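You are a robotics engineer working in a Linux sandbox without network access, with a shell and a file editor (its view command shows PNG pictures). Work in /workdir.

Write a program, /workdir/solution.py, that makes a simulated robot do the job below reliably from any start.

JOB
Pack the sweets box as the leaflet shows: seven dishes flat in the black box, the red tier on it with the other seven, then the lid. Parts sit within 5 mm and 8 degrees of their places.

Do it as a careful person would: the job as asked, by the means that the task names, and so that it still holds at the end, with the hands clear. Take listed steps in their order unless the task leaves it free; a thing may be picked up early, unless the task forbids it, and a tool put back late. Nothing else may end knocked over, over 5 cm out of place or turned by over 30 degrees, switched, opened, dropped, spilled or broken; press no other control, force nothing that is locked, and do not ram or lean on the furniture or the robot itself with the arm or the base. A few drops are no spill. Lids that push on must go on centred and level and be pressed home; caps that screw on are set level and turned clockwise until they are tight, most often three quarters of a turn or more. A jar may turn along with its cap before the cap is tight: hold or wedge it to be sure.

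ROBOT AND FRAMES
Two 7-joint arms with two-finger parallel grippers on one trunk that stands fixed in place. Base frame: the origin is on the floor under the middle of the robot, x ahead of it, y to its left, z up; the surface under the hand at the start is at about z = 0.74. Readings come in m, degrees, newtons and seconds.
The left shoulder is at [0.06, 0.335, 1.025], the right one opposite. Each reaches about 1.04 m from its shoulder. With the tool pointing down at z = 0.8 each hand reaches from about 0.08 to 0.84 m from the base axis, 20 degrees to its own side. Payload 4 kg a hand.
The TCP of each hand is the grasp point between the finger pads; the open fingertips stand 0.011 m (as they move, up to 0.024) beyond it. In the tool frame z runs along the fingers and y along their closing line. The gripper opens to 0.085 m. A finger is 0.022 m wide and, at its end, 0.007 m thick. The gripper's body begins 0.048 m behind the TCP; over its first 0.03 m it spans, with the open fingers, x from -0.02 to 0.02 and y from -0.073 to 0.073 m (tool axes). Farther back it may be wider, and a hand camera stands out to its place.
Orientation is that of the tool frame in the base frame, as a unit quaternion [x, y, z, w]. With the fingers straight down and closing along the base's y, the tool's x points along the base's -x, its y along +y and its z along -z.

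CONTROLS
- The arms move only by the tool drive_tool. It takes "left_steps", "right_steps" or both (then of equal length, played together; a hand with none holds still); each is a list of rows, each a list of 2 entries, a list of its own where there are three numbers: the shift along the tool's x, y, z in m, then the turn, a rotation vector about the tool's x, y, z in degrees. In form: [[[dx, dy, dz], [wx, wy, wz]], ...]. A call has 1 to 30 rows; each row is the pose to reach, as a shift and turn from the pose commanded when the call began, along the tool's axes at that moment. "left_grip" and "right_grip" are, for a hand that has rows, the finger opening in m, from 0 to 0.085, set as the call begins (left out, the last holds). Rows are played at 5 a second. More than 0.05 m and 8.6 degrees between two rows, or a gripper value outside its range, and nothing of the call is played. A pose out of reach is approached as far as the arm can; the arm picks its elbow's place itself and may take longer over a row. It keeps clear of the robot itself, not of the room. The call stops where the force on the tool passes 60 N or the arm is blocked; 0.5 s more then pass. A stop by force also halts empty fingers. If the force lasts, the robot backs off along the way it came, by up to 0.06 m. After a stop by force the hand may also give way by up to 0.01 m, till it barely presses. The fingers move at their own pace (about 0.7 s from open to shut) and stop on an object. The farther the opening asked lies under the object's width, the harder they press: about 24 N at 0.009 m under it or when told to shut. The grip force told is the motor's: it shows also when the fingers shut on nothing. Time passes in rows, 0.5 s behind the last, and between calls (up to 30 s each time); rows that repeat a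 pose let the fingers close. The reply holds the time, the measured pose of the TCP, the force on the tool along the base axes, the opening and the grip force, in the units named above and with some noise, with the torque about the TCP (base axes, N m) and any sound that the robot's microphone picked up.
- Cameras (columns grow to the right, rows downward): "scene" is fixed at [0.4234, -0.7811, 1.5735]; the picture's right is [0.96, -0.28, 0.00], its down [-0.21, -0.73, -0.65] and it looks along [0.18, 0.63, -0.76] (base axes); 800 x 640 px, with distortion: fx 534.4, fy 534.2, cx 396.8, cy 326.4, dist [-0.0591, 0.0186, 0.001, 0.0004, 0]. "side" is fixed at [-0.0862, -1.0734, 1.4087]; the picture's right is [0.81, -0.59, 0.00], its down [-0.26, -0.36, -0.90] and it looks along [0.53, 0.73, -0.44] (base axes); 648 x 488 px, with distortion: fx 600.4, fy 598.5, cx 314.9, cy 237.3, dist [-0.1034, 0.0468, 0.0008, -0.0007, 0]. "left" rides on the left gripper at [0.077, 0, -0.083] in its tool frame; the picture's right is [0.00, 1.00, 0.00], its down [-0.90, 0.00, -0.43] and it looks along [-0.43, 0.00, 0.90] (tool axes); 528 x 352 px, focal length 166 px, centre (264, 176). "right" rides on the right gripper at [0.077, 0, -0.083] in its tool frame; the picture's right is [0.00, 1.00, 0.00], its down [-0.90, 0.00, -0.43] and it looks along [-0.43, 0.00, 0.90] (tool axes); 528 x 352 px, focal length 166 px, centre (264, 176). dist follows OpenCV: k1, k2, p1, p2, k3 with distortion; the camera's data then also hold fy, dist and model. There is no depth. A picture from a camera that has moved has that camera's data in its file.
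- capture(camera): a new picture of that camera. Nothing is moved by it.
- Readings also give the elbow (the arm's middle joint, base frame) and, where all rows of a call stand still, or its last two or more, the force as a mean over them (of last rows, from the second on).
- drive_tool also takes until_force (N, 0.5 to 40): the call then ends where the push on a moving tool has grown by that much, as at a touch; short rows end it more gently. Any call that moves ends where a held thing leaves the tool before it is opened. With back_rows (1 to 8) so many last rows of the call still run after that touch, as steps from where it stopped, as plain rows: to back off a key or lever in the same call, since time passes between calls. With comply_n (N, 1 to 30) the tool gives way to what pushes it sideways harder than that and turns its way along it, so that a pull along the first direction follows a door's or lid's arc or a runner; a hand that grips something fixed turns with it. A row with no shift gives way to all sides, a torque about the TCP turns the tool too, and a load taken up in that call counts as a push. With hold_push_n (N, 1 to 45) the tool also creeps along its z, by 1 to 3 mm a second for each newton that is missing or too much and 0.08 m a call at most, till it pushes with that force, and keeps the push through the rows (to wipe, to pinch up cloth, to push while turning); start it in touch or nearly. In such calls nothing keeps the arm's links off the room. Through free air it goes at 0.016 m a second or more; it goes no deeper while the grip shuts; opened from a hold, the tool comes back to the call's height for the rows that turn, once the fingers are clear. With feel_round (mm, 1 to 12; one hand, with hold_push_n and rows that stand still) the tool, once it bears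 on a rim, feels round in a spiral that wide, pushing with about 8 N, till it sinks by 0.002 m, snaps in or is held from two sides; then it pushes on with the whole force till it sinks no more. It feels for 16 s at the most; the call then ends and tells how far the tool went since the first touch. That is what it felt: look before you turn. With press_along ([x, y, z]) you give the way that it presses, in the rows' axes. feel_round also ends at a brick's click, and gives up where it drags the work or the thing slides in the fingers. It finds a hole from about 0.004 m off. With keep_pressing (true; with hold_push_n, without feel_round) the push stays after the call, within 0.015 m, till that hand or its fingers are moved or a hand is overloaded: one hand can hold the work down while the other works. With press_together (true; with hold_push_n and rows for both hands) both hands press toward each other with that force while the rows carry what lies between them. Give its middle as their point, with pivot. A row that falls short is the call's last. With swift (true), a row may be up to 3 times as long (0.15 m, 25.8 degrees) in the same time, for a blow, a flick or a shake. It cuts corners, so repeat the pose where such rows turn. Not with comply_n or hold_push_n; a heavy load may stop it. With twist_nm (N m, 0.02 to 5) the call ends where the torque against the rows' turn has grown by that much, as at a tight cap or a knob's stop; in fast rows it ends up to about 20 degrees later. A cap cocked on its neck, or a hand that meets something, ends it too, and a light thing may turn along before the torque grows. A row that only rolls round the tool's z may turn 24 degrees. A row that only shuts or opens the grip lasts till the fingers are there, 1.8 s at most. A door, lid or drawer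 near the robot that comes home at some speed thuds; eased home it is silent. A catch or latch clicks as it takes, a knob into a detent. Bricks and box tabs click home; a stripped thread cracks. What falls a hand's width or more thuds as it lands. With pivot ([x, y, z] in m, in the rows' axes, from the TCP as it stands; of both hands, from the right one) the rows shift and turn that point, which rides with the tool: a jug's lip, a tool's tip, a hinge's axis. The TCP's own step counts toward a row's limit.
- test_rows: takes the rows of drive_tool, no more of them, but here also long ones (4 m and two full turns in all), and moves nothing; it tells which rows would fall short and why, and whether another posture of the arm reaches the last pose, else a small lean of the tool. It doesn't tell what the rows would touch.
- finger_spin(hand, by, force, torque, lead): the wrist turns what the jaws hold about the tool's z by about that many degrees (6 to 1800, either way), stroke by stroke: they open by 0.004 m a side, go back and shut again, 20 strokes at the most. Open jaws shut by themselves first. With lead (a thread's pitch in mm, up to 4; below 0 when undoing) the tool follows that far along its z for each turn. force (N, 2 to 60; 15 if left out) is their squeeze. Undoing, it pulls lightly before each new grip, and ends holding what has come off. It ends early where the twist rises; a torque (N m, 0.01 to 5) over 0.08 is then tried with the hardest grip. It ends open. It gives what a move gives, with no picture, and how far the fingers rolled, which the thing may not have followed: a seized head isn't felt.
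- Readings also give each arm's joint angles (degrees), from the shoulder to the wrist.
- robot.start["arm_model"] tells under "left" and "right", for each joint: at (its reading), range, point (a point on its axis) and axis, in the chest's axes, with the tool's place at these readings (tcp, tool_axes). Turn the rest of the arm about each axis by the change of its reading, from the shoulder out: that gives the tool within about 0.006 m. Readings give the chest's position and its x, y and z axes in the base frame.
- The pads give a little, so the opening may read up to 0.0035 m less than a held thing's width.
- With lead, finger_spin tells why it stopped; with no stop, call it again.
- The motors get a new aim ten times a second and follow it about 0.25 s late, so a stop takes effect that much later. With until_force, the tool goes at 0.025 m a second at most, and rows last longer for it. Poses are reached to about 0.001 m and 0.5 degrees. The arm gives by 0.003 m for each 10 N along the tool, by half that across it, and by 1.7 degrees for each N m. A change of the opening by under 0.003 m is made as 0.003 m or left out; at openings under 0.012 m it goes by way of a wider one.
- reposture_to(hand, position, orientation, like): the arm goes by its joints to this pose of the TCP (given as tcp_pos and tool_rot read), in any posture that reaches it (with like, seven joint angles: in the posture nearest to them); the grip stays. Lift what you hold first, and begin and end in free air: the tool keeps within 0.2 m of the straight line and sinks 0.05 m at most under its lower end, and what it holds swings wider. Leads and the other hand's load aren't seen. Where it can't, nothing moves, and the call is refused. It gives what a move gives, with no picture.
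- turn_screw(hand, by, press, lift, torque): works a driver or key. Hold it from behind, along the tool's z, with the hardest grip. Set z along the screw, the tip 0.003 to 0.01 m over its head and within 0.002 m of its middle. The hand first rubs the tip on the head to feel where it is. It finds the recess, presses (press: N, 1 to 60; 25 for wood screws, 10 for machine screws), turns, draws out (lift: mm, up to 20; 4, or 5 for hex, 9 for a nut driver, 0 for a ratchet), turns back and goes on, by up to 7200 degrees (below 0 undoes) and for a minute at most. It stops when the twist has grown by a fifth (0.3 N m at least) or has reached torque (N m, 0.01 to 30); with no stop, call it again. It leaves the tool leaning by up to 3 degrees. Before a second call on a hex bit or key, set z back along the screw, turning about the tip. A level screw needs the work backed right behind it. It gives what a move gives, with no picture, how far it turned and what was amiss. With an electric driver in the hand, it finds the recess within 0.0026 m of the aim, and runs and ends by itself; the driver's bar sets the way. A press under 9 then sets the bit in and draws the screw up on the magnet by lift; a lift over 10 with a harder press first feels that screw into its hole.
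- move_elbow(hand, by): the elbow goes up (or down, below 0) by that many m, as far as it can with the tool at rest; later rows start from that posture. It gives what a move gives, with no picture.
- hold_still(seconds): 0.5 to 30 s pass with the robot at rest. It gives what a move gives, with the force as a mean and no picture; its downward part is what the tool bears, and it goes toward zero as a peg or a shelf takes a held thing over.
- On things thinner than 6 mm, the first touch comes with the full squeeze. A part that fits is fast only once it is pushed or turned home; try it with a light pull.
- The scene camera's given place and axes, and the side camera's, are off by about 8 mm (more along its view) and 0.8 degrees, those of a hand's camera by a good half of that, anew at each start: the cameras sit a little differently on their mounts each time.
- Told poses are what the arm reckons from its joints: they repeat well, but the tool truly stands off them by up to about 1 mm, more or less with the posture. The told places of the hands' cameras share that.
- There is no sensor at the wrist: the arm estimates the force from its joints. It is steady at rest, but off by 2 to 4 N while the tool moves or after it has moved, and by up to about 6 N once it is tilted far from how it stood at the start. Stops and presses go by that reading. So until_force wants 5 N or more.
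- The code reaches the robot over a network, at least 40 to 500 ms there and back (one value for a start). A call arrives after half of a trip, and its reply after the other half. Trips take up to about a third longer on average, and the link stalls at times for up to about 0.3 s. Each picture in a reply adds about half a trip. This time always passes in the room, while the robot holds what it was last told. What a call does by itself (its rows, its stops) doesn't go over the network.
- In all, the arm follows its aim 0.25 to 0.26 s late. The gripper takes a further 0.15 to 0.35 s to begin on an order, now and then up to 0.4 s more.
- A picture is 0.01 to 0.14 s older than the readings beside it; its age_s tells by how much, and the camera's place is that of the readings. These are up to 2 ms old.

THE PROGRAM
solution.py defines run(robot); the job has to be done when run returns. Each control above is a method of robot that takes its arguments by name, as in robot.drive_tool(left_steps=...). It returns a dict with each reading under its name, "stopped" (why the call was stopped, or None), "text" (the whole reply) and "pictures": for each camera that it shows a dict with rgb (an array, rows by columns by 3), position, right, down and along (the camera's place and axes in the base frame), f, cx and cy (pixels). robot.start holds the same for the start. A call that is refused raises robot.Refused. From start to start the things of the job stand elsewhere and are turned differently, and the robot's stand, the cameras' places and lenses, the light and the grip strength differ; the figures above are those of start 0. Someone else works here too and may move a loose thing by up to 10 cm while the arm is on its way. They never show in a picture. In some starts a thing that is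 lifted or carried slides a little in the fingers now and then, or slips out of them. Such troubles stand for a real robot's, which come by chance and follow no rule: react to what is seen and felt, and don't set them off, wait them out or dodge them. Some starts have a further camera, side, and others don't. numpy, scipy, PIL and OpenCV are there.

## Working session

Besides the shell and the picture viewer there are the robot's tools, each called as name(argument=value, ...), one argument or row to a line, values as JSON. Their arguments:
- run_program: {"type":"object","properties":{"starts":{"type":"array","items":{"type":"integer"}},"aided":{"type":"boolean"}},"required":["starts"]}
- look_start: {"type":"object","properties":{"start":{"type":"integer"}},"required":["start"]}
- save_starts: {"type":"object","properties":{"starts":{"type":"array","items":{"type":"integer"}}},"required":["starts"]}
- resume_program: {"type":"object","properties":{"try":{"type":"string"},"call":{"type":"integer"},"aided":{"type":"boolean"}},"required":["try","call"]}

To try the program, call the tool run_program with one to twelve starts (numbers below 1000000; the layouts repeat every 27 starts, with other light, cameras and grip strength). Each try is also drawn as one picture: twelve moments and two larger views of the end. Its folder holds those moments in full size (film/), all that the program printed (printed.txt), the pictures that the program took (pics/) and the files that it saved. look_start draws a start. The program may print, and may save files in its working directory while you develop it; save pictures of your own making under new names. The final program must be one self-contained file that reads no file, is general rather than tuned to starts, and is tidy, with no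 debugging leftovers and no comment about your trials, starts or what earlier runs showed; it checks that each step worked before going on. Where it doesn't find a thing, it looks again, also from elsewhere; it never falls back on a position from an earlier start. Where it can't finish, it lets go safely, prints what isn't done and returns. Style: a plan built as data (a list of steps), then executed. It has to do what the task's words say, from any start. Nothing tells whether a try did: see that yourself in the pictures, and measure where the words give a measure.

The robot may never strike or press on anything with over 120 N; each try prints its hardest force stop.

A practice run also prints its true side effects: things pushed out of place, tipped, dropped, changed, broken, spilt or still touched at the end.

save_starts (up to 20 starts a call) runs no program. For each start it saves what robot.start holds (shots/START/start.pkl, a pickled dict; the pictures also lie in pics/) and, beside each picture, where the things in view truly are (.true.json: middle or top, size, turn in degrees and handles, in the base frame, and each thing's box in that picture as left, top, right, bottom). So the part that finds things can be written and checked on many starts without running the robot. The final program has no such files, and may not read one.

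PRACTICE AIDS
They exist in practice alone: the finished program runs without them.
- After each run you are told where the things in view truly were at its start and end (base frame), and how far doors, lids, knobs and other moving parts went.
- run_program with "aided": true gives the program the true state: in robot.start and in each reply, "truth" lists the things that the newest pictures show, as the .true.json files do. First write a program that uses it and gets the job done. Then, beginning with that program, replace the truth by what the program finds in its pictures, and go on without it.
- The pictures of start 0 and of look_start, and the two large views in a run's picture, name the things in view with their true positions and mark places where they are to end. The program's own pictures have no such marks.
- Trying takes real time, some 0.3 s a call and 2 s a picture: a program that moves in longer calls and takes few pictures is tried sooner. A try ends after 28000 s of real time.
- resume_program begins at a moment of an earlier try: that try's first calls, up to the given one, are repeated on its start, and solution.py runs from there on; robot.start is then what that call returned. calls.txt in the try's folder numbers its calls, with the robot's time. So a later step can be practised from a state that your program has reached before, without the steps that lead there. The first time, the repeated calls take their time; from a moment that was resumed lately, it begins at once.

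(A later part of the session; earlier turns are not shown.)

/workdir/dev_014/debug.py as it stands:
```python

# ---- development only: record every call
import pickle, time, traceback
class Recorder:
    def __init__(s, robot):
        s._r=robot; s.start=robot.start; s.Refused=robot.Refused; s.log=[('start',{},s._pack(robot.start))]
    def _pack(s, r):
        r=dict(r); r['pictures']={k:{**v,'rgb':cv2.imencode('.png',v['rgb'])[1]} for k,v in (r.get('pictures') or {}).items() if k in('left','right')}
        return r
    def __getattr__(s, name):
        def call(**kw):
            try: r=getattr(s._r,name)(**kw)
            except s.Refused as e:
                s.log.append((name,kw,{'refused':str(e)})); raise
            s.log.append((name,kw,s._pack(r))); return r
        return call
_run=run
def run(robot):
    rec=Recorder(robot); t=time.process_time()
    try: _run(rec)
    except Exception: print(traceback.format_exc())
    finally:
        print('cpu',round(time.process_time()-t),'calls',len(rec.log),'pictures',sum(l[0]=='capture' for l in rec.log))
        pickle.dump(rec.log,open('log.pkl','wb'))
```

```bash
cd /workdir && cat dev/p4_scene.py dev/p5_moves.py
```

```text
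# ---------------------------------------------------------------- finding the parts

@dataclass
class Sighting:
    part: Part
    fit: Fit
    view: View

    @property
    def merit(self):
        return self.fit.weight - 0.5 * self.fit.count


def sightings(view, shapes, base, around, within, others=()):
    """Everything in one picture that looks like one of these shapes standing at the base height."""
    found, overhead = [], functools.cache(lambda z: Overhead(view, around, within, z))
    for shape in shapes:
        for pose in propose(overhead, shape, base, 4):
            part = Part(shape, pose)
            search([view], part, obstacles(others), 0.003, 4)
            prior = RESTING if view.mount.known else spread(50, 5, 0.5, 50)
            fit = adjust([view], {part: (part.pose, prior)}, [part, *others], widths=(2, 1))[part]
            if fit.share > 0.48 and fit.count >= 0.2 * len(shape.points):
                found.append(Sighting(part, fit, view))
    return found


def alike(first, second, distance, angle):
    """Whether two parts are of one kind and stand at about the same place."""
    return (first.shape is second.shape and np.linalg.norm((first.pose - second.pose)[:3, 3]) < distance
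            and abs(wrap(yaw_of(first.pose) - yaw_of(second.pose), first.shape.period)) < angle)


def rough_in(mount, seen):
    """Set the camera's mount so that sightings of the same part agree, and put them on the table accordingly."""
    pixels = [one.view.project(apply(one.part.pose, UP * one.part.shape.top))[0] for one in seen]
    pairs = np.array([(a, b) for a, b in itertools.combinations(range(len(seen)), 2)
                      if seen[a].view is not seen[b].view and alike(seen[a].part, seen[b].part, 0.04, 4)], int)

    def places(step):
        mount.pose = nudged(np.eye(4), MOUNT_SPREAD @ step)
        return np.array([one.view.hit(pixel, TABLE + one.part.shape.top)[:2] for one, pixel in zip(seen, pixels)])

    def misses(step):
        return np.r_[np.diff(places(step)[pairs], axis=1).ravel() / 0.002, step]

    step = np.zeros(6)
    for loss in ("soft_l1", "cauchy") if len(pairs) else ():
        step = least_squares(misses, step, loss=loss).x
    for one, place in zip(seen, places(step)):
        one.part.pose = flat(*place, TABLE, yaw_of(one.part.pose))


def overlap(first, second):
    """How deep two parts would stand in one another."""
    depths = [0]
    for one, other in ((first, second), (second, first)):
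        pose = inverse(one.pose) @ other.pose
        depths += [solid.plan_depth(apply(pose, other.shape.points)).max() for solid in one.shape.solids
                   if min(solid.high, pose[2, 3] + other.shape.top) - max(solid.low, pose[2, 3]) > 0.004]
    return max(depths)


def has_room(part, others):
    return all(overlap(part, other) < 0.006 and not alike(part, other, 0.02, 360) for other in others)


def weigh(views, seen, others):
    """Fit each distinct sighting to all the pictures."""
    weighed = []
    for one in sorted(seen, key=lambda one: -one.merit):
        if has_room(one.part, others) and not any(alike(one.part, done.part, 0.006, 5) for done in weighed):
            part = Part(one.part.shape, one.part.pose)
            search(views, part, obstacles(others), 0.003, 3)
            fit = adjust(views, {part: (part.pose, RESTING)}, [part, *others])[part]
            weighed.append(Sighting(part, fit, one.view))
    return weighed


def choose(seen, wanted, others, least=0.56):
    """Give the wanted parts the poses of the best sightings that leave room for one another and for the others."""
    chosen = []
    for one in sorted(seen, key=lambda one: -one.merit * (1 if one.part.shape.dish else 2)):
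        part = next((part for part in wanted if part.shape is one.part.shape and part.pose is None), None)
        taken = [other for other in (*wanted, *others) if other.pose is not None]
        if part and one.fit.share > least and has_room(one.part, taken):
            part.pose = one.part.pose
            chosen.append(part)
    return chosen


def calibrate(mount, views):
    """Work out how the camera sits from pictures all round the parts; returns the parts that they show.

    The plainest sightings give a first mount, with which the other parts are then sought.
    """
    parts, found = all_parts(), []
    for first in (True, False):
        shapes = [shape for shape in SHAPES.values() if any(part.shape is shape and part.pose is None for part in parts)]
        seen = [one for view in views for one in sightings(view, shapes, TABLE, view.middle, 0.24, found)]
        if first:
            seen = [one for one in seen if one.fit.share > 0.73 and one.fit.count > 0.35 * len(one.part.shape.points)]
            rough_in(mount, seen)
            mount.known = True
        found += choose(weigh(views, seen, found), parts, [], 0.45 if first else 0.56)
        priors = {part: (flat(*part.pose[:2, 3], TABLE, yaw_of(part.pose)), RESTING) for part in found}
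        fits = adjust(views, priors, found, [mount], (3, 2, 1.2, 0.8) if first else (1.2, 0.8))
        for part in found:
            part.pose = part.pose if fits[part].share > 0.56 else None
        found = [part for part in found if part.pose is not None]
    return [Sighting(part, fits[part], None) for part in found]


FALLEN = 20
KNOB_PLAY = [([1.5, 0.5, 0.4], [0.3, 0.4, 4]), ([3, 0.6, 3], [1.2, 4, 4])]
WALL_PLAY = [([1.5, 0.5, 0.4], [2, 0.4, 0.3]), ([3, 0.6, 3], [2.5, 4, 0.5])]


class Scene:
    """Where all the parts are, kept up to date from each new picture."""

    def __init__(self):
        self.parts = all_parts()
        self.box, self.tier, self.lid = self.parts[:3]
        self.held = None

    def known(self, but=None):
        return [part for part in self.parts if part.pose is not None and part is not but]

    def covered(self, part):
        """Whether a part belongs to a tray that has been closed."""
        tray = part.tray if part.shape.dish else part
        return tray is not None and any(other.tray is tray for other in (self.tier, self.lid))

    def rest(self, part):
        """The level pose in which the part would rest where it is: on the table, in a tray or on one."""
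        z = TABLE
        for tray in (self.box, self.tier):
            if tray.pose is not None and tray is not part and tray is not self.held and part is not self.box:
                local = apply(inverse(tray.pose), part.pose[:3, 3])
                if np.abs(local[:2]).max() < BOX_HALF - BOX_WALL and local[2] > -0.005:
                    above = BOX_FLOOR - BOX_HEIGHT if part.shape.dish else -FOOT
                    z = max(z, self.rest(tray)[2, 3] + tray.shape.top + above)
        return flat(*part.pose[:2, 3], z, yaw_of(part.pose))

    def resting(self, part):
        """Whether all corners of the part are down on what bears it."""
        heights = apply(part.pose, at_height(part.shape.outline, 0))[:, 2] - self.rest(part)[2, 3]
        return heights.max() < (0.005 if part.shape.dish else 0.0035)

    def bring_along(self, part, before):
        """Move the rest of a stack the way that one of its trays has moved."""
        def root(one):
            return root(one.tray) if one.tray else one

        if not part.shape.dish:
            change = flat(*part.pose[:2, 3], 0, yaw_of(part.pose)) @ inverse(flat(*before[:2, 3], 0, yaw_of(before)))
            for other in self.known(part):
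                if root(other) is root(part):
                    other.pose = change @ other.pose

    def track(self, view, part):
        """Measure a standing part anew; returns the fit if the picture shows the part.

        The part counts as moved only where another pose fits clearly better than the old one.
        """
        before, level = part.pose, self.resting(part)
        expected, height, lean = (self.rest(part), 0.6, 0.2) if level else (before, 3, 3)
        part.pose = expected
        prior = spread(1.2, height, lean, np.degrees(0.0012 / part.shape.radius))
        trials = [(adjust([view], {part: (expected, prior)}, self.parts)[part], part.pose)]
        if trials[0][0].share < 0.85:
            part.pose = expected
            search([view], part, obstacles(self.parts, part), 0.008, 5)
            trials.append((adjust([view], {part: (expected, spread(4, height, lean, 4))}, self.parts)[part], part.pose))
        if max(fit.share for fit, _ in trials) < 0.62 and level and not (part.shape.dish and part.tray):
            trials += self.moved(view, part, expected)

        def credit(trial):
            return trial[0].share - 0.12 * ramp(np.linalg.norm((trial[1] - expected)[:3, 3]), 0.002, 0.004)

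        fit, part.pose = max([trials[0], *(trial for trial in trials if trial[0].sharp)], key=credit)
        if fit.share < 0.45:
            part.pose = before
            return None
        self.bring_along(part, before)
        return fit

    def moved(self, view, part, expected):
        """Fits and poses of free places near the expected one where the picture shows a part of this kind."""
        others = [other for other in self.known(part) if not self.covered(other) and other.tray is not part]
        seen = sightings(view, [part.shape], expected[2, 3], expected[:3, 3], 0.125, others)
        return [(one.fit, nearest(part.turns(one.part.pose), expected)) for one in seen
                if one.fit.share > 0.6 and one.merit > 8 and has_room(one.part, others)]

    def observe(self, view):
        """Measure all standing parts that the picture shows well; returns their fits."""
        fits = {}
        for part in self.known(self.held):
            near = np.linalg.norm((part.pose - view.pose)[:2, 3]) < 0.1 + part.shape.radius
            if near and tilt_of(part.pose) < FALLEN and not self.covered(part):
                if len(Evidence(view, part, obstacles(self.parts, part), 1).index) > max(30, 0.15 * len(part.shape.points)):
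                    fits[part] = self.track(view, part)
        return {part: fit for part, fit in fits.items() if fit}

    def gauge(self, views, part, expected, likely, possible):
        """Measure a part that is likely to be near the expected pose but may be farther off; returns the fit."""
        trials = []
        for prior, credit in ((likely, 1.1), (possible, 1.0)):
            part.pose = expected
            explore(views, part, obstacles(self.parts, part), expected, prior)
            fit = adjust(views, {part: (expected, prior)}, self.parts)[part]
            trials.append((credit * fit.share, fit, part.pose))
        print('      gauge', *['%.2f %d %s' % (f.share, f.count, show(p, expected)) for _, f, p in trials])  # DBG
        _, fit, part.pose = max(trials, key=lambda trial: trial[0])
        if fit.share < 0.42:
            part.pose = expected
            return None
        return fit

    def gauge_held(self, view):
        """Measure how the held part sits between the pads, which let it slide and turn only in some ways."""
        part, up = self.held, self.held.pose[:3, 2]
        along = unit(np.cross(view.tool[:3, 1], up))
        pads = frame(apply(view.tool, 0.015 * UP), np.column_stack([along, np.cross(up, along), up]))
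        priors = [spread_about(pads, part.pose[:3, 3], *play) for play in (WALL_PLAY if part.name in PLACES else KNOB_PLAY)]
        self.gauge([view], part, part.pose, *priors)

    def recover(self, view):
        """Seek the lost parts in a picture: standing on the table or in an open tray."""
        self.observe(view)
        lost = [part for part in self.parts if part.pose is None]
        seen = sightings(view, {part.shape for part in lost}, TABLE, view.middle, 0.24, self.known())
        for tray in (self.box, self.tier):
            if tray.pose is not None and not self.covered(tray):
                floor = self.rest(tray)[2, 3] + tray.shape.top + BOX_FLOOR - BOX_HEIGHT
                seen += sightings(view, {part.shape for part in lost if part.shape.dish}, floor, tray.pose[:3, 3],
                                  BOX_HALF, self.known())
        for part in choose([one for one in seen if one.merit > 12], lost, self.known()):
            if part.last is not None:
                part.pose = nearest(part.turns(part.pose), part.last)
                self.bring_along(part, part.last)

    def settle(self, views, part, around):
        """Measure a part that lies anyhow near a point; it is lost if the pictures do not show it there."""
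        part.lose()
        part.pose, share = locate(views, part.shape, obstacles(self.parts), around, 0.04)
        shown = share > (0.42 if part.name == "white" else 0.5)
        print('   settle', part.name, 'tilt %.0f share %.2f' % (tilt_of(part.pose), share), np.round(part.middle, 3))  # DBG
        if tilt_of(part.pose) < 45:
            fit = adjust(views, {part: (part.pose, spread(3, 3, 4, 3))}, self.parts, widths=(2.5, 1.5, 0.8))[part]
            shown = fit.share > 0.5
            print('      refined tilt %.1f share %.2f' % (tilt_of(part.pose), fit.share), np.round(part.middle, 3))  # DBG
        if not shown:
            part.pose = None


def nearest(poses, reference):
    """The pose that is turned least against the reference."""
    return min(poses, key=lambda pose: abs(wrap(yaw_of(pose) - yaw_of(reference))))


# ---------------------------------------------------------------- choosing a grasp

TILTS = (-10, 0, 8, 15, 21, 27, 33)
FINGER_HALF, LEAST_ROOM, HEADROOM = 0.011, 0.0025, 0.012


@functools.cache
def grasps(shape, tilts=TILTS):
    """Tool poses in the part's frame that hold it by its knob or by the middle of a wall, and a cost for each."""
    poses, costs = [], []
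    for tilt in tilts:
        lean = np.radians(tilt)
        if shape.name in PLACES:
            ahead, height = 0.013 * np.tan(lean), shape.top - 0.026
            spots = [(rot_z(wall) @ [BOX_HALF - BOX_WALL / 2, 0, 0], wall + way)
                     for wall in range(0, 360, 90) for way in (90, -90)]
        else:
            ahead = 0.008 * np.sin(lean)
            height = shape.top + (0.004 if shape.name == "lid" or tilt > 35 else 0.002) + FINGER_HALF * abs(np.sin(lean))
            spots = [(np.zeros(3), yaw) for yaw in np.arange(0, 360, 7.5)]
        for spot, yaw in spots:
            tip = aimed(spot + rot_z(yaw) @ [ahead, 0, height], yaw, tilt)
            poses.append(tip @ frame([0, 0, -fingertip(shape.handle)]))
            costs.append((tilt / (20 if tilt > 0 else 9)) ** 2)
    return np.array(poses), np.array(costs)


@functools.cache
def hand_points(opening):
    solids = [*gripper_solids(opening), (np.eye(4), CAMERA_BODY), (np.eye(4), WRIST_BODY)]
    return np.vstack([apply(pose, solid.skin(0.005)) for pose, solid in solids]).astype(np.float32)


def room(tools, opening, solids):
    """For each tool pose, how much room the open hand has from the table and from the solids that reach up to it."""
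    points = hand_points(opening)
    heights = tools[:, 2, :3].astype(np.float32) @ points.T + tools[:, 2, 3:].astype(np.float32)
    least = np.minimum(heights.min(1).astype(float) - TABLE, 0.012)
    solids = [(pose, solid, apply(pose, solid.corners)) for pose, solid in solids]
    solids = [(pose, solid, corners) for pose, solid, corners in solids if corners[:, 2].max() > heights.min() - 0.0005
              and np.linalg.norm(pose[:2, 3] - tools[:, :2, 3], axis=1).min() < 0.27]
    if solids:
        which, point = np.nonzero(heights < max(corners[:, 2].max() for _, _, corners in solids) + 0.01)
        low = np.einsum("nij,nj->in", tools[which, :3, :3], points[point]) + tools[which, :3, 3].T
        for pose, solid, corners in solids:
            near = np.flatnonzero(np.all((low > corners.min(0)[:, None] - 0.012) & (low < corners.max(0)[:, None] + 0.012), 0))
            np.minimum.at(least, which[near], -solid.depth(apply(inverse(pose), low[:, near].T)))
    return least


def tightness(gaps):
    """The cost of having only so much room."""
    return np.where(gaps > LEAST_ROOM, (np.maximum(0.009 - gaps, 0) / 0.0035) ** 2, np.inf)


def crowding(part, pose, others):
    """For each grasp, the cost of how near the hand comes to the other parts while the part is at this pose."""
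    return tightness(room(pose @ grasps(part.shape)[0], part.shape.opening, obstacles(others, part)))


def skyline(parts, but=None):
    """The height of the tallest part."""
    return max([TABLE + FOOT + BOX_HEIGHT] + [apply(pose, solid.corners)[:, 2].max() for pose, solid in obstacles(parts, but)])


def lifted(pose, z):
    return shifted(pose, UP * max(z - pose[2, 3], 0))


def effort(arm, holds, source, target, z):
    """For each grasp, the arm's strain in carrying a part from the source to the target at this height."""
    first, last = lifted(source, z) @ holds, lifted(target, z) @ holds
    (_, bearing_first, roll_first), (_, bearing_last, roll_last) = arm.wrist(first), arm.wrist(last)
    spin = np.radians(bearing_last + roll_last - bearing_first - roll_first)
    spin = np.radians(wrap(yaw_of(target) - yaw_of(source) - np.degrees(spin))) + spin
    worst, shares = np.zeros(len(holds)), (0.25, 0.5, 0.75)
    unturned = flat(0, 0, 0, yaw_of(source) - yaw_of(target)) @ target
    for share, pose in zip(shares, glide(source, unturned, 0, shares)):
        between = first + share * (last - first)
        between[:, :3, :3] = Rotation.from_rotvec(np.outer(share * spin, UP)).as_matrix() @ (pose @ holds)[:, :3, :3]
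        worst = np.maximum(worst, arm.strain(between))
    ends = [np.maximum(arm.strain(high), arm.strain(pose @ holds)) for high, pose in ((first, source), (last, target))]
    return 0.6 * ends[0] + ends[1] + 0.2 * worst + 0.15 * np.abs(spin)


@dataclass
class Move:
    """One pick and place; a move that is not final only brings the part to a handier spot on the table."""
    cost: float
    arm: Arm
    part: Part
    grasp: np.ndarray
    target: np.ndarray
    final: bool = True
    vantages: list = field(default_factory=list)


def best_move(arms, part, source, targets, costs, z):
    """The cheapest way from the source to one of the targets, given each arm's cost and each grasp's at each target."""
    holds, leaning = grasps(part.shape)
    moves = []
    for arm, fee in arms.items():
        for target, cost in zip(targets, costs):
            total = fee + leaning + cost + effort(arm, holds, source, target, z)
            moves.append(Move(total.min(), arm, part, holds[total.argmin()], target))
    return min(moves, key=lambda move: move.cost)


def free_poses(part, others, spots):
    """Upright poses on these spots of the table that keep the part well clear of the others."""
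    taken = [footprint(other.corners()) for other in others if other is not part and other.pose is not None]
    for spot in spots:
        near = [polygon for polygon in taken if cv2.pointPolygonTest(polygon, tuple(spot), True) > -part.shape.radius - 0.012]
        for yaw in np.arange(0, part.shape.period - 1, 45):
            pose = flat(*spot, TABLE, yaw_of(part.pose) + yaw)
            if all(gap(part.shape.outline @ pose[:2, :2].T + spot, polygon) > 0.012 for polygon in near):
                yield pose


def plan_landing(arm, part, grasp, parts, spots):
    """The handiest move to a free spot nearby with this grasp.

    Where the hand cannot lean far enough for the part to be level, the part lands on an edge, to tip onto its foot.
    """
    lean = max(np.arcsin(grasp[2, 0]) - np.radians(WIDEST_LEAN - 2), 0)
    on_edge = frame([0, 0, 0], turn(-lean * grasp[:3, 1]))
    on_edge[2, 3] -= apply(on_edge, at_height(part.shape.outline, 0))[:, 2].min()
    spots, z = sorted(spots, key=lambda spot: np.linalg.norm(spot - part.pose[:2, 3])), skyline(parts, part) + HEADROOM
    poses = [turned @ on_edge for pose in itertools.islice(free_poses(part, parts, spots), 60) for turned in part.turns(pose)]
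    moves = [Move(effort(arm, grasp[None], part.pose, pose, z)[0] + 8 * np.linalg.norm((pose - part.pose)[:2, 3]),
                  arm, part, grasp, pose, False) for pose in poses[:150]]
    for move in sorted(moves, key=lambda move: move.cost):
        if move.cost < np.inf and room((move.target @ grasp)[None], part.shape.opening, obstacles(parts, part))[0] > 0.008:
            return move
    return None


def plan_move(arms, candidates, target, parts, spots):
    """How to bring one of the candidates to the target: straight there or, if that is awkward, by way of a spot."""
    targets = candidates[0].turns(target)
    moves = []
    for part in candidates:
        z = skyline(parts, part) + HEADROOM
        at_source, at_targets = crowding(part, part.pose, parts), [crowding(part, pose, parts) for pose in targets]
        turning = [2 * (not part.shape.dish) * (abs(wrap(yaw_of(pose) - yaw_of(part.pose))) > 50) for pose in targets]
        direct = best_move(arms, part, part.pose, targets, [at_source + a + b for a, b in zip(at_targets, turning)], z)
        moves.append((direct, at_source, at_targets, z))
    best, at_source, at_targets, z = min(moves, key=lambda move: (move[0].cost, move[1].min()))
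    if best.cost < 8:
        return best
    part, relays = best.part, []
    for pose in itertools.islice(free_poses(part, parts, spots), 120):
        onward = best_move(dict.fromkeys(arms, 0), part, pose, targets, at_targets, z).cost
        if onward < np.inf:
            relays.append((onward + best_move(arms, part, part.pose, [pose], [at_source], z).cost, len(relays), pose))
    for least, _, pose in sorted(relays)[:12]:
        if least + 4 < best.cost:
            at_spot = crowding(part, pose, parts)
            move = best_move(arms, part, part.pose, [pose], [at_source + at_spot], z)
            move.final = False
            move.cost += 4 + best_move(dict.fromkeys(arms, 0), part, pose, targets, [at_spot + a for a in at_targets], z).cost
            best = min(best, move, key=lambda move: move.cost)
    if best.cost == np.inf:
        raise Trouble(f"no way to move the {part.name} part")
    return best


def table_spots(parts, centre):
    """Points of the table that lie among the parts, nearest to the centre first."""
    hull = footprint([part.middle for part in parts])
    grid = centre + 0.035 * np.array(list(itertools.product(range(-12, 13), repeat=2)))
    inside = [spot for spot in grid if cv2.pointPolygonTest(hull, tuple(spot), False) >= 0]
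    return sorted(inside, key=lambda spot: np.linalg.norm(spot - centre))
```

```bash
cd /workdir && cat dev/p5z_rescue.py; cat dev/debug.py dev/ed.py dev/x_drop.py
```

```text
# ---------------------------------------------------------------- standing a fallen part up

STEEP_TILTS, RUN_IN = (0, 15, 30, 42, 52, 61, 70), 0.04


def backed(tools):
    """The tool poses drawn back along the fingers."""
    return tools @ frame([0, 0, -RUN_IN])


def plan_righting(arms, part, parts, spots):
    """A move that takes a fallen part by its handle and stands it on the table, if there is one."""
    holds, leaning = grasps(part.shape, STEEP_TILTS)
    tools, solids = part.pose @ holds, obstacles(parts, part)
    gaps = np.minimum(*(room(poses, part.shape.opening, solids) for poses in (tools, backed(tools))))
    costs = 0.3 * leaning + (tools[:, 2, 1] / 0.25) ** 2 + tightness(gaps)
    options = sorted((cost, number, k) for number, (arm, fee) in enumerate(arms.items())
                     for k, cost in enumerate(fee + costs + arm.strain(tools) + arm.strain(backed(tools))) if cost < np.inf)
    moves = (plan_landing(list(arms)[number], part, holds[k], parts, spots) for _, number, k in options[:25])
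    return next(filter(None, moves), None)


@dataclass
class Push:
    """A stroke of the fingers against a dish, and the dish as it should lie afterwards."""
    cost: float
    tools: np.ndarray
    opening: float
    after: Part
    arm: Arm = None


def pushes(cost, path, way, lean, depth, opening, after):
    """The two pushes, camera ahead or behind, whose fingers' front edges pass along the path so far above their tips."""
    for side in (1, -1):
        tool = aimed([0, 0, 0], heading(side * way), side * lean) @ frame([-side * FINGER_HALF, 0, depth - fingertip(opening)])
        yield Push(cost, np.array([shifted(tool, point) for point in path]), opening, after)


def rolls(part):
    """Pushes that lift the high edge of a fallen dish till it tips over its low edge, toward upright."""
    shape, tilt = part.shape, tilt_of(part.pose)
    corners, rim = apply(part.pose, shape.solids[0].corners), apply(part.pose, shape.points[shape.edges == OUTER])
    best_lean, depth = np.clip(tilt - 115, -25, 25), np.interp(tilt, [100, 135], [0.006, 0.016])
    for off in range(-180, 180, 30) if tilt > 168 else range(-30, 31, 15):
        way, axis = rot_z(heading(-part.pose[:2, 2]) + off).T[:2]
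        pivot = corners[np.argmin(corners @ (UP - 0.15 * way))]
        rates = rim @ (UP - way) - 0.25 * np.abs((rim - part.middle) @ axis)
        touch, lever = rim[rates > rates.max() - 0.003].mean(0), part.middle - pivot
        angle = np.arctan2(-lever @ way, lever @ UP) + np.radians(18)
        path = [touch - 0.014 * way] + [pivot + turn(share * angle * axis) @ (touch - pivot) + (0.002 + 0.008 * share) * way
                                        for share in np.linspace(0, 1, 5)]
        fall = np.radians(tilt - 90 * (tilt > 110))
        after = Part(shape, frame(pivot, turn(fall * axis)) @ shifted(part.pose, -pivot))
        for extra, lean in ((0, best_lean), (2, 0.4 * best_lean)):
            cost = extra + (off / 15) ** 2 * (tilt <= 168)
            yield from pushes(cost, path, way, lean, depth, 0.012 * (tilt > 110), after)


def shoves(part):
    """Pushes that slide a fallen dish along the table."""
    corners = part.corners()
    for yaw, far in itertools.product(range(0, 360, 20), (0.04, 0.08, 0.13)):
        way = rot_z(yaw)[:, 0]
        rear = np.r_[part.middle[:2], corners[:, 2].min() + 0.012] + way * ((corners - part.middle) @ way).min()
        path = rear + np.outer(np.linspace(-0.012, far + 0.01, 6), way)
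        for lean in (0, 20):
            yield from pushes(4 + 20 * far + lean / 20, path, way, lean, 0, 0.028, Part(part.shape, shifted(part.pose, far * way)))


def priced(options, arms, part, parts, spots):
    """Those of the pushes that an arm can make, cheapest first; none drives the dish away from the known table."""
    options, table, corners = list(options), footprint(spots), part.corners()
    tall = [(footprint(points), 3 if other.shape.dish else 9) for other in parts if other is not part and other.pose is not None
            for points in (apply(other.pose, solid.corners) for solid in other.shape.solids)
            if points[:, 2].max() > corners[:, 2].min() + 0.005 and np.linalg.norm(other.middle - part.middle) < 0.35]
    edge = min(cv2.pointPolygonTest(table, tuple(part.middle[:2]), True) - 0.005, -0.03)
    for push in options:
        strains = {arm: fee + arm.strain(np.array([*push.tools, lifted(push.tools[0], skyline(parts) + 0.045)])).max()
                   for arm, fee in arms.items()}
        push.arm = min(strains, key=strains.get)
        push.cost += strains[push.arm] if cv2.pointPolygonTest(table, tuple(push.after.middle[:2]), True) > edge else np.inf
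        if push.cost < np.inf:
            swept = footprint([part.middle, *push.after.corners()])
            push.cost += (tightness(room(push.tools, push.opening, obstacles(parts, part)).min())
                          + sum(fee for polygon, fee in tall if gap(swept, polygon) < -0.002))
    return sorted((push for push in options if push.cost < np.inf), key=lambda push: push.cost)


def plan_push(arms, part, parts, spots):
    """The best way to roll a fallen dish, or to shove it to where it can be rolled."""
    others = [other for other in parts if other is not part]
    options = priced(rolls(part), arms, part, others, spots)[:1]
    for push in priced(shoves(part), arms, part, others, spots)[:60]:
        if all(push.cost < option.cost for option in options):
            push.cost += min([roll.cost for roll in priced(rolls(push.after), arms, push.after, others, spots)] + [20])
            options.append(push)
    if not options or not part.shape.dish:
        raise Trouble(f"no way to stand the {part.name} part up")
    return min(options, key=lambda push: push.cost)

# ---- development only: record every call
import pickle, time, traceback
def show(a,b): return ' '.join('%.1f'%x for x in difference(a,b)*[1e3,1e3,1e3,57.3,57.3,57.3]).join('[]')
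class Recorder:
    def __init__(s, robot):
        s._r=robot; s.start=robot.start; s.Refused=robot.Refused; s.log=[('start',{},s._pack(robot.start))]
    def _pack(s, r):
        r=dict(r); r['pictures']={k:{**v,'rgb':cv2.imencode('.png',v['rgb'])[1]} for k,v in (r.get('pictures') or {}).items() if k in('left','right')}
        return r
    def __getattr__(s, name):
        def call(**kw):
            try: r=getattr(s._r,name)(**kw)
            except s.Refused as e:
                s.log.append((name,kw,{'refused':str(e)})); raise
            s.log.append((name,kw,s._pack(r))); return r
        return call
_run=run
def run(robot):
    rec=Recorder(robot); t=time.process_time()
    try: _run(rec)
    except Exception: print(traceback.format_exc())
    finally:
        print('cpu',round(time.process_time()-t),'calls',len(rec.log),'pictures',sum(l[0]=='capture' for l in rec.log))
        pickle.dump(rec.log,open('log.pkl','wb'))
def edit(p,*pairs):
    s=open(p).read()
    for a,b in pairs:
        assert s.count(a)==1,(p,a,s.count(a))
        s=s.replace(a,b)
    open(p,'w').write(s)
def between(p,a,b,new):
    s=open(p).read(); i=s.index(a); j=s.index(b,i) if b else len(s)
    open(p,'w').write(s[:i]+new+s[j:])
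P1,P2,PF,P3,P4,P5,PR,P6=['/workdir/dev/'+n+'.py' for n in 'p1_model p2_vision p2z_fallen p3_arm p4_scene p5_moves p5z_rescue p6_job'.split()]


def run(robot):
    plan=make_plan(); P=Packer(robot,plan); sc=P.scene
    P.survey(None)
    rng=np.random.default_rng(int(abs(sc.box.pose[0,3])*1e6))
    cases=[]
    def snap():
        ix=lambda p: None if p is None else sc.parts.index(p)
        return [(p.name,None if p.pose is None else p.pose.copy(),ix(p.tray)) for p in sc.parts]
    def drop(step):
        tray=getattr(sc,step.tray)
        cand=[p for p in sc.known() if p.name==step.kind and p.tray is None]
        if not cand: return
        move=plan_move({a:0.7*(a is not P.arm) for a in P.arms},cand,sc.rest(tray)@step.place,sc.parts,P.spots)
        arm,part=move.arm,move.part
        try: P.pick(move)
        except Trouble as t:
            print('pick',t); P.let_go(move); return
        share=rng.choice([0,0,rng.uniform(0.1,0.9)])
        goal=shifted(arm.aim,np.r_[share*(move.target-part.pose)[:2,3],0.03])
        for _ in range(20):
            a=rng.uniform(0,6.28); g=nudged(goal,np.r_[0,0,0,np.radians(rng.uniform(30,55))*np.array([np.cos(a),np.sin(a),0])])
            if arm.strain(g)<5 and g[2,0]>-0.4 and g[2,2]<-0.6: goal=g; break
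        try: arm.go(goal)
        except Trouble as t: print('tilt',t,arm.joints)
        part.pose=arm.pose@inverse(move.grasp); part.lose(); sc.held=None
        arm.grip(0.03); arm.grip(0.02)
        calls=[]; tools=[]; t=None
        def look(a,tool):
            v=P.visit(a,tool,0.02); calls.append(len(robot.log)-1); tools.append((a.name,a.pose,a.width)); sc.observe(v); return v
        for a,tool in P.overlooks(np.r_[part.last[:2,3],TABLE],0.15)[:3]: v=look(a,tool)
        twins=[p.pose[:2,3] for p in sc.known() if p.name==part.name]
        T=[x for k in calls for x in robot.log[k][2].get('truth') or [] if x['name'].startswith(part.name) and all(np.linalg.norm(q-x['centre'][:2])>0.03 for q in twins)]
        c=np.array(T[-1]['centre']) if T else np.r_[part.last[:2,3],TABLE+0.02]
        for a,tool in P.overlooks(c,0.08)[:3]: v=look(a,tool)
        print(part.name,'share',round(share,2),T and (T[-1]['tilt'],T[-1]['centre']),np.round(part.last[:3,3],3),calls)
        cases.append(dict(part=sc.parts.index(part),last=part.last,calls=calls,tools=tools,parts=snap(),truth=T and T[-1]))
        sc.recover(v); print('   upright found',part.pose is not None)
    def attempt(f,s):
        try: f(s)
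        except Trouble as t: print(s,t)
    for k in (1,3,4,5,6): attempt(drop,plan[k])
    if not any(np.abs(c['last'][:2,3]-sc.box.pose[:2,3]).max()<0.12 for c in cases): attempt(P.put,plan[9])
    for k in (10,11,14,16): attempt(drop,plan[k])
    pickle.dump(dict(cases=cases,mounts={a.name:a.mount.pose for a in P.arms}),open('cases.pkl','wb'))
```

```bash
cd /workdir && cat dev/p6_job.py
```

```text
# ---------------------------------------------------------------- the job

SURVEY = [(0.55, 0.36, 0.95, -90, 0), (0.50, 0.05, 0.95, -45, 0), (0.68, 0.02, 0.95, 20, 25), (0.70, 0.38, 0.95, 0, 20),
          (0.50, 0.30, 0.90, 15, 10), (0.58, 0.47, 0.95, 80, 0), (0.55, 0.10, 0.88, 120, 0)]
LOOKOUTS = [(0.40, 0.58, 0.98, 45, 5), (0.60, 0.60, 0.98, 30, 15), (0.76, 0.40, 0.98, 0, 28), (0.72, 0.08, 0.98, 25, 28),
            (0.56, 0.32, 0.98, 0, 10), (0.56, 0.02, 0.98, 30, 10), (0.42, 0.34, 0.98, -60, 0), (0.42, 0.05, 0.98, -40, 0)]
LEAFLET_YAW = -90
ATTEMPTS = 8


@dataclass(eq=False)
class Step:
    """One step of the plan: the action and, for a part to be put in, its kind, its tray and its place there."""
    action: str
    kind: str = None
    tray: str = None
    place: np.ndarray = None
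    part: Part = None

    def __str__(self):
        if self.action == "put":
            return f"put the {self.kind} dish into the {self.tray}" if SHAPES[self.kind].dish else f"put on the {self.kind}"
        return f"{self.action} the {self.tray or 'table'}"


def make_plan():
    def fill(tray):
        return [*(Step("put", kind, tray, place) for kind, place in PLACES[tray]), Step("inspect", tray=tray)]

    def close(tray, cover):
        return Step("put", cover, tray, flat(0, 0, SHAPES[tray].top - FOOT, 0))

    return [Step("survey"), *fill("box"), close("box", "tier"), *fill("tier"), close("tier", "lid")]


class Packer:
    """Carries out the steps of the plan."""

    def __init__(self, robot, plan):
        self.plan, self.scene = plan, Scene()
        self.arms = [Arm(robot, name) for name in ("right", "left")]
        self.arm, self.spots = None, []

    # ---- getting about

    def use(self, arm):
        """Make this arm the working one; the other waits aside."""
        if self.arm is not None and self.arm is not arm:
            self.arm.park()
        self.arm = arm

    def above(self, tool):
        """The tool pose raised till the empty hand passes over all parts."""
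        return lifted(tool, skyline(self.scene.parts) + 0.045)

    def visit(self, arm, tool, opening=None):
        """Take the empty hand to a pose above the parts and look."""
        self.use(arm)
        arm.rise(self.above(arm.aim)[2, 3])
        arm.go(self.above(tool), opening=opening)
        return arm.look()

    def overlooks(self, point, height):
        """Arms and tool poses that look down on a point from different sides, the handiest first."""
        options, chosen = [], []
        for arm, yaw, tilt, back in itertools.product(self.arms, range(0, 360, 30), (0, 12, 24), (0.045, 0.09, 0.14)):
            tool = self.above(aimed(point + rot_z(yaw) @ [-back, 0, height], yaw, tilt))
            options.append((float(arm.strain(tool)) + tilt / 24 + 25 * back + 3 * (arm is not self.arm), yaw, arm, tool))
        for cost, yaw, arm, tool in sorted(options, key=lambda option: option[0]):
            if cost < np.inf and all(abs(wrap(yaw - other)) > 70 for other, _, _ in chosen):
                chosen.append((yaw, arm, tool))
        return [(arm, tool) for _, arm, tool in chosen]

    def around(self, part):
        """Pictures of a part from one side after another."""
        for arm, tool in self.overlooks(apply(part.pose, UP * part.shape.top), 0.06):
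            yield self.visit(arm, tool)

    # ---- finding

    def survey(self, _):
        scene, seen = self.scene, []
        for arm in self.arms[::-1]:
            arm.park()
        for arm in self.arms:
            seen += calibrate(arm.mount, [self.visit(arm, arm.station(*station), 0.02) for station in SURVEY])
        choose(seen, scene.parts, [])
        for part in scene.parts:
            self.find(part)
        scene.box.pose = nearest(scene.box.turns(scene.box.pose), flat(0, 0, 0, LEAFLET_YAW))
        self.spots = table_spots(scene.parts, scene.box.pose[:2, 3])

    def find(self, part):
        """Look from one place after another, first near where the part was, until its pose is known."""
        if part.pose is not None:
            return
        places = [] if part.last is None else self.overlooks(np.r_[part.last[:2, 3], TABLE], 0.15)[:3]
        places += [(arm, arm.station(*station)) for arm in sorted(self.arms, key=lambda arm: arm is not self.arm)
                   for station in LOOKOUTS]
        for arm, tool in places:
            self.scene.recover(self.visit(arm, tool, 0.02))
            if part.pose is not None:
                print('   found', part.name, 'call', len(arm.robot.log), part.last is not None and show(part.pose, part.last))  # DBG
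                return
        raise Trouble(f"the {part.name} part is nowhere to be seen")

    def review(self, part):
        """Measure a part anew, from other sides if need be; if no picture shows it, it is lost."""
        for view in itertools.islice(self.around(part), 2):
            fit = self.scene.observe(view).get(part)
            if fit and fit.sharp and fit.share > 0.55:
                return
        part.lose()

    # ---- picking and placing

    def pick(self, move):
        """Grip the part and lift it."""
        arm, part, scene = move.arm, move.part, self.scene
        planned = part.pose
        if part not in scene.observe(self.visit(arm, part.pose @ move.grasp, part.shape.opening)):
            self.review(part)
            if part.pose is None:
                raise Trouble(f"the {part.name} part is no longer where it was")
            self.use(arm)
        tool = part.pose @ move.grasp
        print('   pick off', show(part.pose, planned))  # DBG
        if (np.linalg.norm((part.pose - planned)[:3, 3]) > 0.012 or abs(wrap(yaw_of(part.pose) - yaw_of(planned))) > 6
                or room(tool[None], part.shape.opening, obstacles(scene.parts, part))[0] < 0.0015):
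            raise Trouble(f"the {part.name} part has been moved")
        arm.go(self.above(tool), opening=part.shape.opening)
        if arm.creep(tool, 7) and arm.pose[2, 3] > tool[2, 3] + 0.002:
            raise Trouble(f"the fingers met something above the {part.name} part")
        arm.grip(0)
        self.check_grip(arm, part)
        scene.held, part.tray = part, None
        self.lift(move)

    def check_grip(self, arm, part):
        if not arm.holds(part):
            raise Trouble(f"the fingers do not hold the {part.name} part")

    def carry(self, move, pose, pace=0.028):
        try:
            move.arm.go(pose @ move.grasp, move.grasp, pace)
        finally:
            move.part.pose = move.arm.pose @ inverse(move.grasp)
        self.check_grip(move.arm, move.part)

    def aloft(self, part, pose):
        """The pose raised till the held part passes over all others."""
        return lifted(pose, skyline(self.scene.parts, part) + HEADROOM)

    def lift(self, move):
        self.carry(move, self.aloft(move.part, move.part.pose), 0.015)

    def vantage(self, move, tray):
        """A new place to hold the part so that the camera sees past it to far walls of the tray that run both ways."""
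        hover = self.aloft(move.part, move.target)
        best = (-np.inf, hover)
        for far, way in [(0, 0), *itertools.product((0.035, 0.06, 0.085, 0.115, 0.15), range(0, 360, 30))]:
            pose = shifted(hover, far * rot_z(way)[0])
            if (move.arm.strain(pose @ move.grasp) < np.inf
                    and all(np.linalg.norm((pose - other)[:3, 3]) > 0.04 for other in move.vantages)):
                shown = Evidence(move.arm.view.moved(pose @ move.grasp), tray, Part(move.part.shape, pose).solids(), 1)
                ways = tray.shape.tangents[shown.index[shown.facing & (tray.shape.edges[shown.index] == INNER)], :2]
                best = max(best, (min(*np.abs(ways).sum(0), 18) - 60 * far, pose), key=lambda trial: trial[0])
        move.vantages.append(best[1])
        return best[1]

    def line_up(self, move, step):
        """Bring the held part over its target and correct both its grasp and the target from a picture."""
        arm, part, scene = move.arm, move.part, self.scene
        tray = getattr(scene, step.tray) if move.final else None
        for _ in range(4):
            self.carry(move, self.vantage(move, tray) if tray else self.aloft(part, move.target))
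            view, before = arm.look(), move.target @ move.grasp
            scene.gauge_held(view)
            move.grasp = inverse(part.pose) @ arm.pose
            fits = scene.observe(view)
            if tray and not (tray in fits and fits[tray].sharp):
                print('   tray not seen')  # DBG
                continue
            if tray:
                move.target = nearest(part.turns(scene.rest(tray) @ step.place), move.target)
            tool = move.target @ move.grasp
            change = difference(tool, before)
            print('   target off', show(tool, before), tray and '%.2f %d %s' % (fits[tray].share, fits[tray].count, np.round(fits[tray].sigmas[[0, 1, 5]] * [1e3, 1e3, 57.3], 2)))  # DBG
            if np.linalg.norm(change[:3]) < 0.006 and np.linalg.norm(change[3:]) < 0.05:
                break
            if arm.strain(tool) == np.inf and np.linalg.norm(change[:3]) > 0.012:
                raise Trouble(f"the place of the {part.name} part is now out of reach")
        else:
            raise Trouble(f"the {part.name} part cannot be lined up with its place")
        if room(tool[None], part.shape.handle + 0.006, obstacles(scene.parts, part))[0] < 0.0003:
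            raise Trouble(f"the hand has no room at the place of the {part.name} part")
        self.carry(move, self.aloft(part, move.target))

    def lower(self, move):
        """Lower the held part and ease it past light rubbing; returns whether it has come down."""
        arm, goal = move.arm, shifted(move.target, -0.001 * UP) @ move.grasp
        touched = arm.creep(goal, 7)
        short = arm.pose[2, 3] - goal[2, 3]
        print('   down', touched, show(arm.pose, goal), 'call', len(arm.robot.log))  # DBG
        if touched and short < 0.013 and arm.holds(move.part):
            arm.play(2 * [shifted(goal, UP * max(short - 0.006, 0))])
            print('   pressed', show(arm.pose, goal), arm.robot.log[-1][2][arm.name + '_contact_force'])  # DBG
            arm.play([arm.pose])
        move.part.pose = arm.pose @ inverse(move.grasp)
        self.check_grip(arm, move.part)
        return short < 0.013

    def set_down(self, move, step):
        """Lower the held part onto its target, let go and look at it."""
        arm, part, scene = move.arm, move.part, self.scene
        for _ in range(3):
            self.line_up(move, step)
            if self.lower(move):
                break
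            self.lift(move)
        else:
            raise Trouble(f"the {part.name} part does not go down into its place")
        arm.grip(part.shape.opening - 0.004)
        part.pose = move.target
        arm.rise(self.above(arm.aim)[2, 3], 0.02)
        views = [arm.look()]
        scene.observe(views[0])
        scene.held = None
        if move.final and not part.shape.dish:
            views += itertools.islice(self.around(part), 2)
        if not scene.gauge(views, part, move.target, spread(2, 0.6, 0.2, 2.5), spread(4, 5, 0.3 / part.shape.radius, 5)):
            part.lose()
            raise Trouble(f"the {part.name} part cannot be seen where it was set down")
        print('   after', show(part.pose, move.target))  # DBG
        if move.final and self.seated(step):
            part.tray = getattr(scene, step.tray)

    def seated(self, step):
        """Whether the step's part lies flat at its place."""
        part, tray = step.part, getattr(self.scene, step.tray)
        if part is None or part.pose is None or tray.pose is None:
            return False
        place = nearest(part.turns(tray.pose @ step.place), part.pose)
        return (self.scene.resting(part) and np.linalg.norm((part.pose - place)[:3, 3]) < 0.0035
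                and abs(wrap(yaw_of(part.pose) - yaw_of(place))) < 5)

    def set_aside(self, move):
        """Put the held part down on the nearest free spot of the table that the arm reaches."""
        arm, part, scene = move.arm, move.part, self.scene
        self.lift(move)
        spots = sorted(self.spots, key=lambda spot: np.linalg.norm(spot - part.pose[:2, 3]))
        options = []
        for pose in itertools.islice(free_poses(part, scene.parts, spots), 150):
            cost = effort(arm, move.grasp[None], part.pose, pose, part.pose[2, 3])[0]
            if cost < np.inf and room((pose @ move.grasp)[None], part.shape.opening, obstacles(scene.parts, part))[0] > 0.006:
                options.append((cost + 5 * np.linalg.norm((pose - part.pose)[:2, 3]), len(options), pose))
        if not options:
            raise Trouble(f"no free spot for the {part.name} part")
        move.target, move.final = min(options)[2], False
        self.set_down(move, None)

    def let_go(self, move):
        """Get the hand empty and clear after a move has gone wrong."""
        arm, part, scene = move.arm, move.part, self.scene
        for _ in range(3):
            if scene.held and arm.holds(part):
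                try:
                    self.set_aside(move)
                except Trouble as trouble:
                    print(f"set the {part.name} part aside: {trouble}")
        if scene.held:
            if arm.width > 0.002:
                arm.creep(shifted(arm.aim, UP * (TABLE - part.pose[2, 3])), 7)
            part.lose()
            scene.held = None
        if arm is self.arm:
            arm.grip(max(part.shape.opening, arm.width))
            arm.rise(self.above(arm.aim)[2, 3], 0.02)

    def put(self, step):
        scene, tray = self.scene, getattr(self.scene, step.tray)
        for _ in range(ATTEMPTS):
            taken = [other.part for other in self.plan]
            candidates = [step.part] if step.part else [part for part in scene.parts
                                                        if part.name == step.kind and part not in taken]
            for part in (tray, *candidates):
                self.find(part)
            if self.seated(step):
                step.part.tray = tray
                return
            move = plan_move({arm: 0.7 * (arm is not self.arm) for arm in self.arms}, candidates,
                             scene.rest(tray) @ step.place, scene.parts, self.spots)
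            print(step, move.arm.name, move.final, round(move.cost, 1), 'tilt', round(np.degrees(np.arcsin(move.grasp[2, 0]))), 'call', len(move.arm.robot.log))  # DBG
            try:
                self.pick(move)
                step.part = move.part
                self.set_down(move, step)
            except Trouble as trouble:
                print(f"{step}: {trouble}")
                self.let_go(move)
                if move.vantages:
                    self.review(tray)
        if not self.seated(step):
            raise Trouble("all attempts failed")

    def inspect(self, step):
        """Look at all the dishes in the tray and put right those that are off their places."""
        scene, tray = self.scene, getattr(self.scene, step.tray)
        steps = [other for other in self.plan if other.action == "put" and other.tray == step.tray and SHAPES[other.kind].dish]
        for _ in range(3):
            unseen = {other.part for other in steps}
            for view in self.around(tray):
                fits = scene.observe(view)
                unseen -= {part for part, fit in fits.items() if fit.share > 0.55}
                print('   inspect', *['%s %.2f %s' % (o.kind, fits[o.part].share if o.part in fits else 0, show(o.part.pose, nearest(o.part.turns(tray.pose @ o.place), o.part.pose))) for o in steps], sep='\n      ')  # DBG
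                if not unseen:
                    break
            for part in unseen:
                part.tray = None
                part.lose()
            if all(self.seated(other) for other in steps):
                return
            for other in steps:
                self.put(other)
        raise Trouble("the dishes do not stay at their places")


def run(robot):
    plan = make_plan()
    packer = Packer(robot, plan)
    for number, step in enumerate(plan):
        try:
            getattr(packer, step.action)(step)
        except Trouble as trouble:
            print(f"{step}: {trouble}\nNot done: {'; '.join(map(str, plan[number:]))}")
            break
    else:
        print("The box is packed.")
    packer.arm.park()
```

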